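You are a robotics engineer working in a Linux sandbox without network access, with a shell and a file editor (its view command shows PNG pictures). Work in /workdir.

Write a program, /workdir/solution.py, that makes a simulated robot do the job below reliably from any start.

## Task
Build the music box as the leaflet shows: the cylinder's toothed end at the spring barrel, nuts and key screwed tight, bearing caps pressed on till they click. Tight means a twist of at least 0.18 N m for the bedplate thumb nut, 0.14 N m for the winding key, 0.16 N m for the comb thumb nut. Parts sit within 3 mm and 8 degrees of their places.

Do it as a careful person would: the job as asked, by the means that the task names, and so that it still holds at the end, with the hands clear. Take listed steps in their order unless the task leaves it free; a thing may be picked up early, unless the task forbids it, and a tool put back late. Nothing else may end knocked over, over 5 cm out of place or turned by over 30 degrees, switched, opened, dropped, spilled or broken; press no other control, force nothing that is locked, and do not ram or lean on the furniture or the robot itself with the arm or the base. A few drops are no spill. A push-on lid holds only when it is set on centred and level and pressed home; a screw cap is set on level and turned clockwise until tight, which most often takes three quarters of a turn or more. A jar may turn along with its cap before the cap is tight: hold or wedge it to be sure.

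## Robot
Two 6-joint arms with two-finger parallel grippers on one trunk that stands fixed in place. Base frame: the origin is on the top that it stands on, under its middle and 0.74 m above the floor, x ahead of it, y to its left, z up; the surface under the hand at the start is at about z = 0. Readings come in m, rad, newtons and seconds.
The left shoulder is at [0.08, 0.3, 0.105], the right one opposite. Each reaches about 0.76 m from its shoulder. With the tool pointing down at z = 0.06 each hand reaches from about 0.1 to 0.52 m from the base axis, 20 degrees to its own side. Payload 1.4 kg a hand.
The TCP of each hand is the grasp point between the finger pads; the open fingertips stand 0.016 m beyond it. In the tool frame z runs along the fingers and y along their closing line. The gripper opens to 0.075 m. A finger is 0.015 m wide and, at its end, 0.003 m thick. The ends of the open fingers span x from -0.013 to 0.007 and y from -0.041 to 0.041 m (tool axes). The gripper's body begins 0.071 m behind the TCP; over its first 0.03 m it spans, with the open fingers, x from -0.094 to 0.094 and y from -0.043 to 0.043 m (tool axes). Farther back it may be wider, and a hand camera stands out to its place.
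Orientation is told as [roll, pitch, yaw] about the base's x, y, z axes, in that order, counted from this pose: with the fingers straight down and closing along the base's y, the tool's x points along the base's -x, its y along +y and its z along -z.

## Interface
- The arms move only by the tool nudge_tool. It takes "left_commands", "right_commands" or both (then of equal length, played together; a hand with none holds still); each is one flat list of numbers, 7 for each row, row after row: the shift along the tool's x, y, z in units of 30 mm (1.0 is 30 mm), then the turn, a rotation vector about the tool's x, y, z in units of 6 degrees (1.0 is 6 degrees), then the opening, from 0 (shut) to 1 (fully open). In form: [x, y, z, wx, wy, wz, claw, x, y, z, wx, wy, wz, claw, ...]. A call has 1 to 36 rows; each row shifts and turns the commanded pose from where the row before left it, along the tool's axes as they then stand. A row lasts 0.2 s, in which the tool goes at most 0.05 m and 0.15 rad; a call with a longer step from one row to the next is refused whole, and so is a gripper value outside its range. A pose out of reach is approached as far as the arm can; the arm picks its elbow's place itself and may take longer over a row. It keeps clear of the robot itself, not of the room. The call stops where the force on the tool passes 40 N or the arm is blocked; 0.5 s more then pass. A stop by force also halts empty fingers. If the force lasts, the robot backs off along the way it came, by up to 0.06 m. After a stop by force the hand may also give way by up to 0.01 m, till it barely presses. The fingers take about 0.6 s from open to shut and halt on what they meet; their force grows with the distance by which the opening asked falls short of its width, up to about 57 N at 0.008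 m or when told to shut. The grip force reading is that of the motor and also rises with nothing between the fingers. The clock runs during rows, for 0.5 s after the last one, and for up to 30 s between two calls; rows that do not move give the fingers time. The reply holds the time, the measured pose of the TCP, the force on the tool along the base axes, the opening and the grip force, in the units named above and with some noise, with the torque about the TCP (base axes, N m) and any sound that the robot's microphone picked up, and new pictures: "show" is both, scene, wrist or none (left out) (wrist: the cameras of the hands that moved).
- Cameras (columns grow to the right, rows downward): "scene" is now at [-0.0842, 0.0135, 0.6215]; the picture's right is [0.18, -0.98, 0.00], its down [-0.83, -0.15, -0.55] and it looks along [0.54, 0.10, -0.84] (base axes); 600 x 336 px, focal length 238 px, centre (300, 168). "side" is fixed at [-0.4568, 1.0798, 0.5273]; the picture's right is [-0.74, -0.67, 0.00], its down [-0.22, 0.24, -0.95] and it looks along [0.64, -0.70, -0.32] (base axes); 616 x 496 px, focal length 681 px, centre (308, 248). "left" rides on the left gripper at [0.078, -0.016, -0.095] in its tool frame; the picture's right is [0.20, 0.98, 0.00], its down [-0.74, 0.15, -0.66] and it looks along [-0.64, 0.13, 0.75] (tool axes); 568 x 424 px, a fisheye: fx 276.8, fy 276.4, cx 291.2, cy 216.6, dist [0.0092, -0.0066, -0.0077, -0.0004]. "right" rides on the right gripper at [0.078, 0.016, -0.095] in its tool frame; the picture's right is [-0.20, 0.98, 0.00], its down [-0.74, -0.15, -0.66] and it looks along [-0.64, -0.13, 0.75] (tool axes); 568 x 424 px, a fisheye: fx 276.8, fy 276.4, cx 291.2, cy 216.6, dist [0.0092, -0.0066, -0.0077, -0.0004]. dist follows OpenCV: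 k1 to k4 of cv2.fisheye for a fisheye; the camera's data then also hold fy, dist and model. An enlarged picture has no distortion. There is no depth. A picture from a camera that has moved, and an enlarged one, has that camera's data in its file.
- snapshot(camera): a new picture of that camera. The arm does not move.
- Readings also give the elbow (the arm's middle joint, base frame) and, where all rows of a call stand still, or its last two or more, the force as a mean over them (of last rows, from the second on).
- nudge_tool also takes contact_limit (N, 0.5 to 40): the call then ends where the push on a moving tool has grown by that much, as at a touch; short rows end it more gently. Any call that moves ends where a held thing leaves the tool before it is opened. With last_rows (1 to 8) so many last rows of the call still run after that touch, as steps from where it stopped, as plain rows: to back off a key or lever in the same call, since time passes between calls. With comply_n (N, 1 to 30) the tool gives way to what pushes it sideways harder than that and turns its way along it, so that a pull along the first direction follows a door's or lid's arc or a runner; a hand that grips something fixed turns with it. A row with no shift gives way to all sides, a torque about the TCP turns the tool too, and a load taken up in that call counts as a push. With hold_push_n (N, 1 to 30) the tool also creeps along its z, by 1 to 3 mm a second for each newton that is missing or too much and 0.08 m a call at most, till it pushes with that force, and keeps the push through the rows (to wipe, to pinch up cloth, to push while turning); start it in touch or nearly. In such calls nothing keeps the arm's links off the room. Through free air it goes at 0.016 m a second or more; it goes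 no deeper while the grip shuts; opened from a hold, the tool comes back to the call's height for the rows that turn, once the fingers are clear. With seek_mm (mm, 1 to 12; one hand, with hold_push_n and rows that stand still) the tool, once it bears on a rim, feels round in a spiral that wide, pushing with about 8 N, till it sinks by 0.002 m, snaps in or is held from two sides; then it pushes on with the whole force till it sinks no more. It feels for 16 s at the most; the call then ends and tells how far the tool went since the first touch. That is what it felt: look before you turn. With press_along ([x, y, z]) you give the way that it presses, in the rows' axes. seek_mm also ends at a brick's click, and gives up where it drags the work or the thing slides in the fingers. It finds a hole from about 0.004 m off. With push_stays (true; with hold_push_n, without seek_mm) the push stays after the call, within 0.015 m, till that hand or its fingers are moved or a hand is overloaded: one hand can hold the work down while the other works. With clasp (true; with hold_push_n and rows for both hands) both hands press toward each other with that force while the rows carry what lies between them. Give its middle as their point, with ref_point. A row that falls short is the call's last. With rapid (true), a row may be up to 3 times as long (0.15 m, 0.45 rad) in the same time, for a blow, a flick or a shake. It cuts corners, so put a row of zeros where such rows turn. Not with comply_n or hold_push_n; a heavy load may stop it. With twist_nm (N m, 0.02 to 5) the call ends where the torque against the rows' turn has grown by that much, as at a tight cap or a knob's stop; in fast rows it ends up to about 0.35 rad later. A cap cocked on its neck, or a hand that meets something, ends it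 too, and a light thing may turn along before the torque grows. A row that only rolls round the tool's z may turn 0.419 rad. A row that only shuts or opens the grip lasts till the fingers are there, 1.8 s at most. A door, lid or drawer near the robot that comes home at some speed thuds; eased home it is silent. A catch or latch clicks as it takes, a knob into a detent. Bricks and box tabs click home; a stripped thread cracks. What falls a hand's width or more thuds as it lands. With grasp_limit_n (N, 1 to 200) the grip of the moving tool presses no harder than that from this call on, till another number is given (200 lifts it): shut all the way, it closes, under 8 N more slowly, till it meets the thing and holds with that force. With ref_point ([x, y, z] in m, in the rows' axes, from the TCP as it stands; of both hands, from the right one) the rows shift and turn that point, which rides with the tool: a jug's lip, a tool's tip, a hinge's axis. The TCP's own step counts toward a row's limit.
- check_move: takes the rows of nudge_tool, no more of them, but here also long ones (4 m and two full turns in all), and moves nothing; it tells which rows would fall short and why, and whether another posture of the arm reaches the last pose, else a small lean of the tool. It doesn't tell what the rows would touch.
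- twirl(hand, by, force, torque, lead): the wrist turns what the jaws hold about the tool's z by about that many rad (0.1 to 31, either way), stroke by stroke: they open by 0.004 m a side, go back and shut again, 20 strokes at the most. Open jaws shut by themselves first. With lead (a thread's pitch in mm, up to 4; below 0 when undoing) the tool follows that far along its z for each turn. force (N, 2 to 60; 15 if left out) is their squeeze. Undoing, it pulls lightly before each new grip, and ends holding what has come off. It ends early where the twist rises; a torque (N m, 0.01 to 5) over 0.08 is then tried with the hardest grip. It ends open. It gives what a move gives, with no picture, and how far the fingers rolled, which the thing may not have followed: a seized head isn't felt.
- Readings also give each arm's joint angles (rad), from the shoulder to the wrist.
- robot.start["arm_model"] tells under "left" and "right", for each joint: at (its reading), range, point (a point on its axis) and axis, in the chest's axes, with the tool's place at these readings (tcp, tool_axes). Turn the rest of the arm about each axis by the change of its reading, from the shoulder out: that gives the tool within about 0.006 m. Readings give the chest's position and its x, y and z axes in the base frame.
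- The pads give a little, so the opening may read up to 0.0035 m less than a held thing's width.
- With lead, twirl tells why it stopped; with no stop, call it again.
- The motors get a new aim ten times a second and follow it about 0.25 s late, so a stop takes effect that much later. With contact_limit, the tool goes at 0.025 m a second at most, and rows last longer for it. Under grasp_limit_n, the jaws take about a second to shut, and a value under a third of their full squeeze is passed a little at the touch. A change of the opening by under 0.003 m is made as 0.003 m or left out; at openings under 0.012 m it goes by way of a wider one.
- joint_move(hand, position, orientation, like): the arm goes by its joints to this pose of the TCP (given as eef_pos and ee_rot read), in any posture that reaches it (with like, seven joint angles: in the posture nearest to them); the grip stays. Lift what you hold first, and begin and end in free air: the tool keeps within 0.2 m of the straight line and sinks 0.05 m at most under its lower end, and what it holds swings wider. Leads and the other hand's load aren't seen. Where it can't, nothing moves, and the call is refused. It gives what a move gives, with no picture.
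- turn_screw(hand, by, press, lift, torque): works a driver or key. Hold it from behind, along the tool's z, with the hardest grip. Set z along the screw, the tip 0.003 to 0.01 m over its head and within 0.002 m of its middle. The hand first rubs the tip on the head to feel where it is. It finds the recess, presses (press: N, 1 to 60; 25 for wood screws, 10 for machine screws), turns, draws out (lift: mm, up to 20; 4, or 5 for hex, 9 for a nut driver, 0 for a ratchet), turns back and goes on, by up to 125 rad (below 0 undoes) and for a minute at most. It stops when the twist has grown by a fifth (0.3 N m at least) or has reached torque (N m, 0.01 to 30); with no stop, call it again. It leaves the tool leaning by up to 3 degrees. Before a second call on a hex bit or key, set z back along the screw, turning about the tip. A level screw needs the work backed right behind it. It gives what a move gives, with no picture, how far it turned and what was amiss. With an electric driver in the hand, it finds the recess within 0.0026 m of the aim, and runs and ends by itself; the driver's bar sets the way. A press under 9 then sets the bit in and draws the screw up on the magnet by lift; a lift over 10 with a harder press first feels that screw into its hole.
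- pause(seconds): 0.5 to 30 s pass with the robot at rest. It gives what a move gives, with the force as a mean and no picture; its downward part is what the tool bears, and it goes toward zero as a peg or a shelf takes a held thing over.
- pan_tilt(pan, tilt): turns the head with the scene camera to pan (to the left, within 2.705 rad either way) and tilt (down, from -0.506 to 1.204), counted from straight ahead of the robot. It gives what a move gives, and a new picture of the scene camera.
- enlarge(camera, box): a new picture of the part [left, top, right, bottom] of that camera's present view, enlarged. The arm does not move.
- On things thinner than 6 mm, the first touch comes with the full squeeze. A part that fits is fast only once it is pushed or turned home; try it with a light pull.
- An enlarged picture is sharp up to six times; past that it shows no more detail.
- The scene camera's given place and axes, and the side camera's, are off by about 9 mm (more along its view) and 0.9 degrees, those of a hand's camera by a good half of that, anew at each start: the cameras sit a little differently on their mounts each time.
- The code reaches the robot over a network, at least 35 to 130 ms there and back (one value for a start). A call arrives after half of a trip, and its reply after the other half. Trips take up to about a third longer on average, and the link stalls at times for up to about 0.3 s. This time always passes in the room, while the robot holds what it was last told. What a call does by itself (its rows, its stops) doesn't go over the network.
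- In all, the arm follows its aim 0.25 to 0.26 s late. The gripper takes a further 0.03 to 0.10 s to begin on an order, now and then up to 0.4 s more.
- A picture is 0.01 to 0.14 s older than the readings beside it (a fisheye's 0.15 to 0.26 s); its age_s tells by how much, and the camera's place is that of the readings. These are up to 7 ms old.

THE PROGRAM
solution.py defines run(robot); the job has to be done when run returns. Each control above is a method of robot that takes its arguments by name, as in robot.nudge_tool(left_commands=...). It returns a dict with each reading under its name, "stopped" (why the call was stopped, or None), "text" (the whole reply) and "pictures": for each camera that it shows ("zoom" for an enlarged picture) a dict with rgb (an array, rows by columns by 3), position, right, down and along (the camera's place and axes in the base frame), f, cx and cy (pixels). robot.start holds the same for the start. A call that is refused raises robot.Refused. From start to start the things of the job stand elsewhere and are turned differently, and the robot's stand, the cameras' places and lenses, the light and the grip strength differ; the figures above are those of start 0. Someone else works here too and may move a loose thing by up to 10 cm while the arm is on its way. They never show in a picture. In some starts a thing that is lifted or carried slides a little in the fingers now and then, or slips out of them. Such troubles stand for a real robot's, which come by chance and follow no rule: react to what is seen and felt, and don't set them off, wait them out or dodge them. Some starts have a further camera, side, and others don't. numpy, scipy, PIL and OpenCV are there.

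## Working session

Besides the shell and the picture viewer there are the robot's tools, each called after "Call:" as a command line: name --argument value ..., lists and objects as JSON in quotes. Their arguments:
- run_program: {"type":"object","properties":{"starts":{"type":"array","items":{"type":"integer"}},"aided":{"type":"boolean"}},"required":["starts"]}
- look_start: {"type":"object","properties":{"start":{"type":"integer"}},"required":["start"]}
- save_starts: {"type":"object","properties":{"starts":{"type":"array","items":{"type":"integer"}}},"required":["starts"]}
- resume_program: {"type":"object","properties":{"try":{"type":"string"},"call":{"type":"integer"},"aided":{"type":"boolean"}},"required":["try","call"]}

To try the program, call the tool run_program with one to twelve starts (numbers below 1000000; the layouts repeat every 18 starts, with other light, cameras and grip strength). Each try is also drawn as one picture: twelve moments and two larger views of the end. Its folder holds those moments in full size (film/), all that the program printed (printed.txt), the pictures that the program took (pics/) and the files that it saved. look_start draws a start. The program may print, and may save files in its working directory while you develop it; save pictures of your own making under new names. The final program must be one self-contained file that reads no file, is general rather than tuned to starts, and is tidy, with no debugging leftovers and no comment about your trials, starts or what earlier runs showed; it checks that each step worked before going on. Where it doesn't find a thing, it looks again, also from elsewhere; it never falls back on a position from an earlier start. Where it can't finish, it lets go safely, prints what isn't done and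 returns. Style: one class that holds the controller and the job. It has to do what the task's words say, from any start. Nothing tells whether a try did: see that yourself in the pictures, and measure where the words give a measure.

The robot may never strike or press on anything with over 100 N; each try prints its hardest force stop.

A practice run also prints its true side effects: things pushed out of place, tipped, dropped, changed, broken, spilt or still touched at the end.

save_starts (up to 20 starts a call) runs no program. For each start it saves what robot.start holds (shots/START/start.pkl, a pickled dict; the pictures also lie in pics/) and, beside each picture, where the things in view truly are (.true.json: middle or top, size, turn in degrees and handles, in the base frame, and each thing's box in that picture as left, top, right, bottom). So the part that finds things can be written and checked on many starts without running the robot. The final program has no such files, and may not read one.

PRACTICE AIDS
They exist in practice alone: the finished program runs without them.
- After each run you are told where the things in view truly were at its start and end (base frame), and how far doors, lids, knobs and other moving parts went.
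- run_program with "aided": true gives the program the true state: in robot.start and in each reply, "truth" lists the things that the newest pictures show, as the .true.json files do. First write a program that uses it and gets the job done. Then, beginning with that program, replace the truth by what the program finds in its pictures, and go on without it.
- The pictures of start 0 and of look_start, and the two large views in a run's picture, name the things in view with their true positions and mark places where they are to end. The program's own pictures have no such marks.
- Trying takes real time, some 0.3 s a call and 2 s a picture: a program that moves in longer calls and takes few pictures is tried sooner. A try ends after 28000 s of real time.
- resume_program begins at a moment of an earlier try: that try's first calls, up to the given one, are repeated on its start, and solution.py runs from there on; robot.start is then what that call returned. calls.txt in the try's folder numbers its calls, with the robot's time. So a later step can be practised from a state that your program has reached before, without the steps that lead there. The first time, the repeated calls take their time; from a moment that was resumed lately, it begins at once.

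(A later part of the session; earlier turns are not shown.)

```bash
cd /workdir && wc -l src/*.py dev/*.py
```

```text
    18 src/00_head.py
   166 src/10_geo.py
   134 src/20_shapes.py
   148 src/30_vision.py
   122 src/35_models.py
   162 src/40_parts.py
   297 src/50_core.py
   280 src/60_see.py
   120 src/70_plan.py
   348 src/80_act.py
    68 src/90_job.py
    10 dev/a1.py
    17 dev/a10.py
    10 dev/a11.py
    23 dev/a12.py
    23 dev/a13.py
    11 dev/a14.py
     7 dev/a15.py
     8 dev/a16.py
    10 dev/a17.py
    20 dev/a18.py
    32 dev/a19.py
    17 dev/a2.py
     7 dev/a20.py
    12 dev/a21.py
     7 dev/a22.py
    11 dev/a3.py
    14 dev/a4.py
    10 dev/a5.py
    26 dev/a6.py
    11 dev/a7.py
    34 dev/a8.py
    24 dev/a9.py
    13 dev/b1.py
    39 dev/ba.py
    60 dev/bed.py
     6 dev/build.py
    19 dev/c1.py
     8 dev/c2.py
    28 dev/c3.py
    12 dev/c4.py
    12 dev/c5.py
    17 dev/c6.py
    11 dev/c7.py
    11 dev/d1.py
    22 dev/d2.py
    21 dev/d3.py
     7 dev/d4.py
    25 dev/d5.py
     6 dev/ed.py
    30 dev/finger.py
   130 dev/fit.py
   133 dev/geo.py
   104 dev/harness.py
    20 dev/inhand.py
     8 dev/joints.py
    45 dev/kin.py
    46 dev/lib.py
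    14 dev/mont.py
    18 dev/plot.py
    27 dev/probe.py
    29 dev/replay.py
    22 dev/show.py
    16 dev/stats.py
    10 dev/t_base.py
    47 dev/t_head.py
    14 dev/t_key.py
    13 dev/t_map.py
    27 dev/t_plan.py
    15 dev/t_why.py
    18 dev/ws.py
    17 dev/x_a.py
    24 dev/x_b.py
    11 dev/x_c.py
    11 dev/x_d.py
    11 dev/x_e.py
    28 dev/x_f.py
     7 dev/x_g.py
    29 dev/x_parts.py
    13 dev/x_reach.py
    14 dev/x_reach2.py
     6 dev/x_survey.py
  3481 total
```

```bash
cd /workdir && cat src/90_job.py src/80_act.py
```

```text
    # ------------------------------------------------------------------------------------------------ the job

    def survey(self):
        """Finds the base, learns the errors of both arms by it, and looks for the parts."""
        for arm in self.arms.values():
            self.drive(arm, self.line_to(arm, shifted(self.tool(arm), 0.05 * Z - 0.04 * heading(arm.q[0]))))
        if not self.find([self.base]):
            raise Stuck('the base was not found')
        for arm in self.arms.values():
            self.clear_way(arm)
            self.calibrate(arm)
        self.find(self.things)

    def advance(self, step):
        """Makes the next move toward a step, from whatever state the last one has left. True once the step is done."""
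        for arm in self.arms.values():
            if arm.held:
                self.play(arm, [], look=True)
                if self.still_held(arm):
                    self.set_down(arm, step)
        if step.thing and step.thing.state == 'fitted':
            return self.inspect(step) and (not step.torque or self.screw(step))
        if not self.find([thing for thing in self.things if thing.kind == step.kind]):
            if not any(thing.kind == step.kind and thing.state == 'loose' for thing in self.things):
                raise Stuck('the ' + step.kind + ' was not found')
        step.thing, carries = self.choose(step)
        if not carries:
            raise Stuck('no hand can bring the ' + step.kind + ' to its place')
        if not self.take(step.thing, carries[0]) or not carries[0].last:
            return False
        return self.insert(step, carries[0]) and (not step.torque or self.screw(step))

    def do(self, step):
        for _ in range(16):
            try:
                step.done = self.advance(step)
            except self.robot.Refused:
                self.synced = None
            if step.done:
                return
        raise Stuck('the ' + step.kind + ' would not go home')

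    def withdraw(self):
        """Lets go of whatever is held, and takes both hands clear."""
        for arm in self.arms.values():
            if arm.held:
                self.set_down(arm, next(step for step in self.steps if step.thing is arm.held))
            self.park(arm)

    def build(self):
        try:
            self.survey()
            for step in self.steps:
                self.do(step)
        except Stuck as reason:
            print('Stopped:', reason)
        finally:
            self.withdraw()
        left = [step.kind for step in self.steps if not step.done]
        print('Not done: ' + ', '.join(left) if left else 'The music box is built.')


class Stuck(Exception):
    """The job cannot go on."""


def run(robot):
    MusicBoxBuilder(robot).build()
    # ------------------------------------------------------------------------------------------------ handling

    def middle(self, thing):
        return apply(self.place_of(thing), thing.model.middle)

    def study(self, arm, thing):
        """Measures a loose thing in the picture that was just taken, and enlarged. If it is not as expected, it is
        looked for afresh in that picture."""
        close = self.zoom(arm, self.middle(thing), max(0.00014, thing.model.radius / 260))
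        if self.measure(arm, thing, close, 0.55) and not self.wrong_way(arm, close, thing, self.expect(arm, thing)[0]):
            return True
        thing.state = 'lost'
        self.scan(arm)
        return False

    def clear_way(self, arm):
        for other in self.arms.values():
            if other is not arm:
                self.park(other)

    def take(self, thing, carry):
        """Picks a thing up. False if the plan has to be made again."""
        arm, grip = carry.arm, carry.grip
        self.clear_way(arm)
        arm.opening = min(1.0, (grip.width + CLEAR) / FULL_OPENING)
        goal = self.at_rest(thing) @ carry.like @ grip.pose
        far = [back for back in (75, 55) if comfort(arm.name, self.joints_for(arm, goal @ at(z=-back))) > 0.03]
        for back in far[:1] + [32]:
            if not (self.travel(arm, goal @ at(z=-back), look=True) and self.study(arm, thing)):
                return self.failed(arm, goal)
            goal = self.at_rest(thing) @ carry.like @ grip.pose
            if comfort(arm.name, self.joints_for(arm, goal)) < 0:
                return self.failed(arm, goal)
        self.settle(arm, goal @ at(z=-28), within=(0.003, 0.003, 0.005, 0.04, 0.04, 0.04), tries=2)
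        hover = self.hover(arm, goal)
        if not (self.drive(arm, self.line_to(arm, hover), 0.5)
                and self.settle(arm, hover, 0.013 * Z, (0.0012, 0.0012, 0.002, 0.02, 0.02, 0.03), tries=3) < 4):
            self.let_go(arm, grip.width)
            return self.failed(arm, goal)
        self.dip(arm, (self.tool(arm) - goal)[2, 3])
        lift = 0.02 if self.place_of(thing)[2, 3] < 0.025 else 0.045
        before = self.tool(arm)
        self.grip(arm, 0)
        if abs(self.width(arm) + 0.0015 - grip.width) > 0.004:
            self.let_go(arm, grip.width)
            return self.failed(arm, goal)
        self.hold(arm, thing, inv(before) @ self.place_of(thing), Record(pose=carry.like @ grip.pose, width=grip.width))
        self.drive(arm, self.line_to(arm, shifted(self.tool(arm), lift * Z)), 0.4, look=True, free=False)
        return self.still_held(arm)

    def failed(self, arm, G):
        """Remembers a pose of the tool that did not work, so that later plans avoid it."""
        self.failures.append((arm, G))
        return False

    def hold(self, arm, thing, in_hand, grip):
        """Notes that the fingers have centred and squared a thing between them."""
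        miss = gap(np.eye(4), in_hand @ grip.pose) * [1, 0, 1, 0, 1, 0]
        thing.host, thing.state, arm.held, arm.grip = arm, 'held', thing, grip
        thing.home = inv(self.mount(arm)) @ nudged(np.eye(4), miss) @ inv(grip.pose)
        self.error(thing.name)[:] = 0
        self.loosen(arm, 1.0)

    def loosen(self, arm, factor):
        """Allows for the held thing to lie differently in the fingers."""
        thing, frame = arm.held, adjoint(arm.grip.pose @ at(z=10))
        thing.home = nudged(thing.home, self.error(thing.name))
        self.believe(thing.name, frame @ spread(0.0015 * factor, 0.0004, 0.0015 * factor, 0.015, 0.025 * factor, 0.015) @ frame.T
                     + spread([0] * 5, thing.wobble))

    def still_held(self, arm, close=None):
        """Measures the held thing in the fingers; gives it up for lost if it is not there."""
        thing = arm.held
        if self.width(arm) > 0.005:
            close = close or self.zoom(arm, self.middle(thing), max(0.00012, thing.model.radius / 260))
            for factor in (2, 5, None):
                if self.measure(arm, thing, close):
                    return True
                if factor:
                    self.loosen(arm, factor)
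        self.put(thing, self.place_of(thing), 0.03, 0.3)
        thing.state, arm.held = 'lost', None
        return False

    def let_go(self, arm, width, back=0.03):
        """Opens the fingers and draws them off."""
        arm.held = None
        self.grip(arm, width + CLEAR)
        self.drive(arm, self.line_to(arm, self.tool(arm) @ at(z=-back / MM)), 0.5, look=True, free=False)

    def seat_pose(self, step, variant):
        return self.place_of(self.first(step.host)) @ self.seats(step, step.thing)[variant]

    def see_box(self, arm, step, close):
        """Measures what a step's part is fitted to. If none of it is as expected, the base may have been shifted."""
        hosts = [self.base] + [thing for thing in (self.bedplate, self.first('governor'))
                               if thing.state == 'fitted' and thing is not step.thing and thing.kind in ('bedplate', step.host)]
        for shift in (0.003, 0.008, None):
            if any([self.measure(arm, host, close, 0.4) for host in hosts]):
                return True
            if shift:
                slot = self.slots[self.base.name]
                self.doubt[slot, slot] += spread(shift, shift, 0, 0, 0, 6 * shift)
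        return False

    def sight(self, arm, step, variant):
        """Measures the held thing and its host in one picture."""
        close = self.zoom(arm, apply(self.seat_pose(step, variant), Z * step.depth), 0.00016)
        return self.see_box(arm, step, close) & self.still_held(arm, close)

    def offset(self, arm, seat):
        """How far the held thing is from its seat, along and about the axes of the room."""
        M = self.place_of(arm.held)
        return np.r_[M[:3, 3] - seat[:3, 3], turn_vector(M[:3, :3] @ seat[:3, :3].T)]

    def shoulder_step(self, arm, depth):
        """The turn of the shoulder that sinks the TCP by depth."""
        G, points, _ = forward(arm.name, arm.q)
        return np.eye(6)[1] * depth / ((G[:3, 3] - points[1]) @ heading(arm.q[0]))

    def hover(self, arm, goal):
        """The pose just over goal from which the shoulder alone leads there; the other joints then stay as they are."""
        return self.tool(arm, self.joints_for(arm, goal) - self.shoulder_step(arm, 0.005))

    def dip(self, arm, depth):
        self.drive(arm, [arm.q + self.shoulder_step(arm, depth)], 0.3, free=False)

    def line_up(self, arm, step, variant, beyond):
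        """Holds the part just over its seat, or beyond it as the camera looks, so that the shoulder alone will lower
        it into the mouth. False if that cannot be seen to be so."""
        size = arm.held.model.radius
        within = np.r_[0.0006, 0.0006, 0.0015, [min(0.025, 0.002 / size)] * 2, 0.0007 / size]
        if len(arm.held.likes) > 8 and arm.held.kind != 'cylinder' or step.free:
            within[5] = 0.08
        for attempt in range(5):
            if not self.sight(arm, step, variant):
                return False
            inside, seat = self.in_hand(arm), self.seat_pose(step, variant)
            aside = beyond * unit((seat - self.camera(arm))[:3, 3] * [1, 1, 0])
            goal, before = self.hover(arm, shifted(seat, aside + Z * (step.depth - 0.001)) @ inv(inside)), arm.q
            miss = self.settle(arm, goal, inside[:3, 3], within)
            if attempt and np.abs(arm.q - before).max() < 0.008 * attempt and miss < 1 + 0.3 * attempt:
                return True
            self.play(arm, [], look=True)
        return miss < 4

    def lower(self, arm, step, variant):
        """Lets the lined-up part down. True if it went as far as it should without force."""
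        seat, mouth = self.seat_pose(step, variant), max(step.depth - 0.004, step.stop + 0.002)
        self.dip(arm, self.offset(arm, seat)[2] - max(step.stop - 0.001, step.depth - 0.007))
        if self.offset(arm, seat)[2] > mouth and all(self.bear(arm, arm.held.weight + force, seat) > mouth for force in (3, 6)):
            return False
        if step.click:
            return True
        arm.push = 0
        goal = shifted(seat, self.offset(arm, seat)[:3] * [0.5, 0.5, 0] + Z * (step.stop - 0.002))
        self.drive(arm, self.line_to(arm, goal @ inv(self.in_hand(arm))), 0.25, free=False)
        return any(self.bear(arm, arm.held.weight + force, seat) < step.stop + 0.002 for force in (3, 6, 9))

    def bear(self, arm, force, seat):
        """Presses the held part down with about force, and gives its height over the seat."""
        arm.push = force
        self.drive(arm, [arm.q], 0.15, free=False)
        return self.offset(arm, seat)[2]

    def press(self, arm, seat):
        """Presses a cap harder and harder until it clicks."""
        for force in (6, 10, 14, 18, 22, 26, 30, 35):
            if self.snapped:
                break
            self.bear(arm, force, seat)
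        return self.snapped

    def insert(self, step, carry):
        """Takes the held part to its seat and leaves it there. True if it is seen to sit right."""
        arm, thing, variant = carry.arm, step.thing, self.best_seat(carry.arm, step, carry.grip.width)
        if variant is None:
            return self.failed(arm, carry.goal @ carry.grip.pose)
        goal = self.seat_pose(step, variant) @ inv(self.in_hand(arm))
        if not (self.travel(arm, shifted(goal, Z * (step.depth + 0.01)), look=True) and self.mate(arm, step, variant)):
            return self.failed(arm, goal)
        self.put(thing, shifted(self.seats(step, thing)[variant], Z * step.stop), 0.001, 0.03, self.first(step.host), (0.0015, 0.02))
        step.rise = step.stop
        self.let_go(arm, carry.grip.width)
        return self.sits(arm, step)

    def mate(self, arm, step, variant):
        """Lowers the held part onto its seat, aiming a little nearer or farther if it catches."""
        for beyond in np.array([0, 0, 1.2, -1.2, 2.4, -2.4]) * MM:
            if not self.line_up(arm, step, variant, beyond):
                break
            seat, self.snapped = self.seat_pose(step, variant), False
            down = self.lower(arm, step, variant) and (not step.click or self.press(arm, seat))
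            if arm.push:
                self.bear(arm, step.thing.weight if down else 0, seat)
            arm.push = 0
            if down:
                return True
            self.drive(arm, self.line_to(arm, shifted(seat, Z * (step.depth + 0.012)) @ inv(self.in_hand(arm))), 0.3, True, False)
        return False

    def sits(self, arm, step):
        """Whether the part is on its seat in the picture that was just taken; None if it does not show."""
        thing = step.thing
        close = self.zoom(arm, self.middle(thing), max(0.00016, thing.model.radius / 260))
        self.see_box(arm, step, close)
        if not self.measure(arm, thing, close, 0.4):
            return None
        M = inv(self.place_of(thing.host)) @ self.place_of(thing)
        step.rise = M[2, 3] - step.seat[2, 3]
        swing = np.linalg.norm(M[:3, :3] - self.seats(step, thing)[:, :3, :3], axis=(1, 2)).min() / np.sqrt(2)
        askew = np.linalg.norm(M[:2, 2]) if len(self.seats(step, thing)) > 8 and thing.kind != 'cylinder' else swing
        return np.linalg.norm((M - step.seat)[:2, 3]) < 0.0025 and step.rise < step.stop + 0.002 and askew < 0.14

    def inspect(self, step):
        """Looks at a fitted part from other sides. If it does not sit right, it counts as loose or lost again."""
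        thing, home, verdicts = step.thing, step.thing.home, []
        arm = min(self.arms.values(), key=lambda arm: np.linalg.norm(self.middle(thing) - arm_foot(arm.name)))
        self.clear_way(arm)
        arm.opening, options = 1.0, self.viewpoints(arm, self.middle(thing), (0.17, 0.22), margin=0.02)
        for roll in (0, 1.0, -1.0)[:len(options)]:
            self.put(thing, home, 0.002, 0.1, thing.host, (0.005, 0.1))
            if self.travel(arm, min(options, key=lambda option: abs(option[1][5] - roll) + abs(option[1][4]))[0], look=True):
                verdicts.append((self.sits(arm, step), self.place_of(thing)))
                if verdicts[-1][0]:
                    return True
        seen = [place for verdict, place in verdicts if verdict is not None]
        self.put(thing, seen[-1] if seen else self.place_of(thing), 0.002, 0.05, level=(0.002, 0.05))
        thing.state = 'loose' if seen else 'lost'
        return False

    def set_down(self, arm, step):
        """Puts the held thing on the table, where it can best be taken up again for a step."""
        thing = arm.held
        for _ in range(4):
            carries = self.plan(step, thing, self.free_places(thing))[1]
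            if not carries:
                break
            goal = carries[0].goal @ carries[0].grip.pose
            if self.travel(arm, shifted(goal, 0.014 * Z), look=True):
                if not self.still_held(arm):
                    return
                if self.settle(arm, shifted(goal, 0.008 * Z), within=(0.004, 0.004, 0.003, 0.02, 0.02, 0.06)) < 3:
                    break
            self.failed(arm, goal)
        self.land(arm)

    def land(self, arm):
        """Lowers the held thing until it rests on what is under it, and lets it go."""
        thing, world, G = arm.held, self.world(), self.tool(arm)
        while (room := self.room(arm, G, world)) > 0.0003:
            G = shifted(G, -room * Z)
        self.drive(arm, self.line_to(arm, shifted(G, -0.003 * Z)), 0.2, free=False)
        if thing.weight:
            self.bear(arm, thing.weight, G)
        arm.push = 0
        self.put(thing, resting(thing, self.place_of(thing)), 0.003, 0.08)
        self.let_go(arm, arm.grip.width)
        self.study(arm, thing)

    # ------------------------------------------------------------------------------------------------ screwing

    def turning_pose(self, thing, yaw):
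        """The tool on a nut or key, leaning so that the wrist is over the thread."""
        return tool_pose(apply(self.place_of(thing), thing.grips[0].point), yaw, TURNING_LEAN) @ at(z=-13)

    def arc(self, arm, thing):
        """The longest run of yaws, clockwise, through which a hand can turn a thing."""
        toward = np.arctan2(*(self.middle(thing) - arm_foot(arm.name))[1::-1])
        options, world = toward + np.arange(2.0, -2.01, -0.1), self.world([thing])
        poses = np.array([self.turning_pose(thing, yaw) for yaw in options])
        good = np.minimum(*[comfort(arm.name, self.joints_for(arm, shifted(poses, z * Z))) for z in (0, 0.02)]) > 0.06
        good[good] = [self.room(arm, G, world, thing.grips[0].width + 0.01) > 0.002 for G in poses[good]]
        runs = [list(run) for fine, run in itertools.groupby(range(len(good)), good.__getitem__) if fine]
        return options[max(runs, key=len, default=[])]

    def roll(self, arm, thing, yaws, pace, lift=0.0, **options):
        """Takes the tool round a thing through the yaws, first rising by lift."""
        poses = [shifted(self.turning_pose(thing, yaw), lift * Z) for yaw in yaws]
        if lift:
            self.drive(arm, self.line_to(arm, poses[0]), 0.7, free=False)
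        route = self.joints_for(arm, np.array(poses))
        return self.drive(arm, route, pace, free=False, **options, **({'rapid': True} if pace > 1 else {}))

    def yaw_of(self, arm, near):
        G = self.tool(arm)
        return near + np.angle(complex(G[1, 1], -G[0, 1]) * np.exp(-1j * near))

    def twist(self, arm):
        return self.reading[arm.name + '_torque'][2]

    def wings(self, thing, arc):
        """The yaw at which to grip next: the arc's first, or the first one in line with the wings of the key. Where
        the arc is short, that may lie a little before it; the closing fingers then turn the key the rest of the way."""
        if thing.kind != 'key':
            return arc[0]
        first = max(arc[0] + 0.15, arc[-1] + np.pi + 0.15)
        return first - (first - np.arctan2(*self.place_of(thing)[1::-1, 0])) % np.pi

    def screw(self, step):
        """Turns a nut or the key home, stroke by stroke. True once it has borne well over its torque on its seat."""
        thing, width = step.thing, step.thing.grips[0].width
        arm, arc = max([(arm, self.arc(arm, thing)) for arm in self.arms.values()], key=lambda pair: len(pair[1]))
        if len(arc) < 6:
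            return False
        self.clear_way(arm)
        arm.opening, lift, yaw = (width + 0.014) / FULL_OPENING, 0.02 * (thing.kind == 'key'), None
        for stroke in range(int(70 / (0.1 * len(arc)))):
            look, start = lift or stroke % 3 == 0 or step.rise < 0.0015, min(self.wings(thing, arc), arc[0] + 0.1)
            if yaw is not None:
                self.roll(arm, thing, np.linspace(yaw, start, 30), 3, lift, look=look)
            elif not self.travel(arm, shifted(self.turning_pose(thing, start), 0.02 * Z), look=True):
                return False
            if look:
                self.put(thing, nudged(thing.home, self.error(thing.name)), 0.0004, 0.15, thing.host, (0.002, 0.01))
                if not self.sits(arm, step):
                    return False
            before = self.wings(thing, arc)
            start = min(before, arc[0] + 0.1)
            if lift or yaw is None:
                self.settle(arm, shifted(self.turning_pose(thing, start), 0.02 * Z), within=(0.003, 0.003, 0.005, 0.05, 0.05, 0.1))
                self.drive(arm, self.line_to(arm, self.turning_pose(thing, start)), 0.7)
            self.settle(arm, self.turning_pose(thing, start), within=(0.003, 0.003, 0.002, 0.04, 0.04, 0.2), tries=3)
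            self.grip(arm, 0)
            start, near = self.yaw_of(arm, start), step.rise < 0.0012
            end = start - np.pi if lift and start - np.pi > arc[-1] else arc[-1]
            free = self.roll(arm, thing, np.linspace(start, end, 30)[1:], 0.8 if near else 3, twist_nm=0.25)
            tight = near and not free and self.tighten(arm, thing, self.yaw_of(arm, arc.mean()), arc[-1], step.torque + 0.2)
            yaw = self.yaw_of(arm, arc.mean())
            sunk = (before - yaw) / (2 * np.pi) * PITCH
            step.rise, thing.home = step.rise - sunk, nudged(thing.home, self.error(thing.name)) @ at(0, 0, -sunk / MM, yaw - before)
            self.error(thing.name)[:] = 0
            if tight:
                self.let_go(arm, width - 0.002)
                return True
            self.grip(arm, width + 0.014)
        return False

    def tighten(self, arm, thing, start, end, torque):
        """Turns on in small steps until the wrist has felt torque twice running."""
        felt = []
        for yaw in np.arange(start, end - 0.1, -0.06)[1:14]:
            self.roll(arm, thing, [yaw], 0.6)
            felt.append(self.twist(arm))
            if min(felt[-2:]) > torque and len(felt) > 1:
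                self.roll(arm, thing, [self.yaw_of(arm, yaw) + 0.01], 0.6)
                return True
        return False
```

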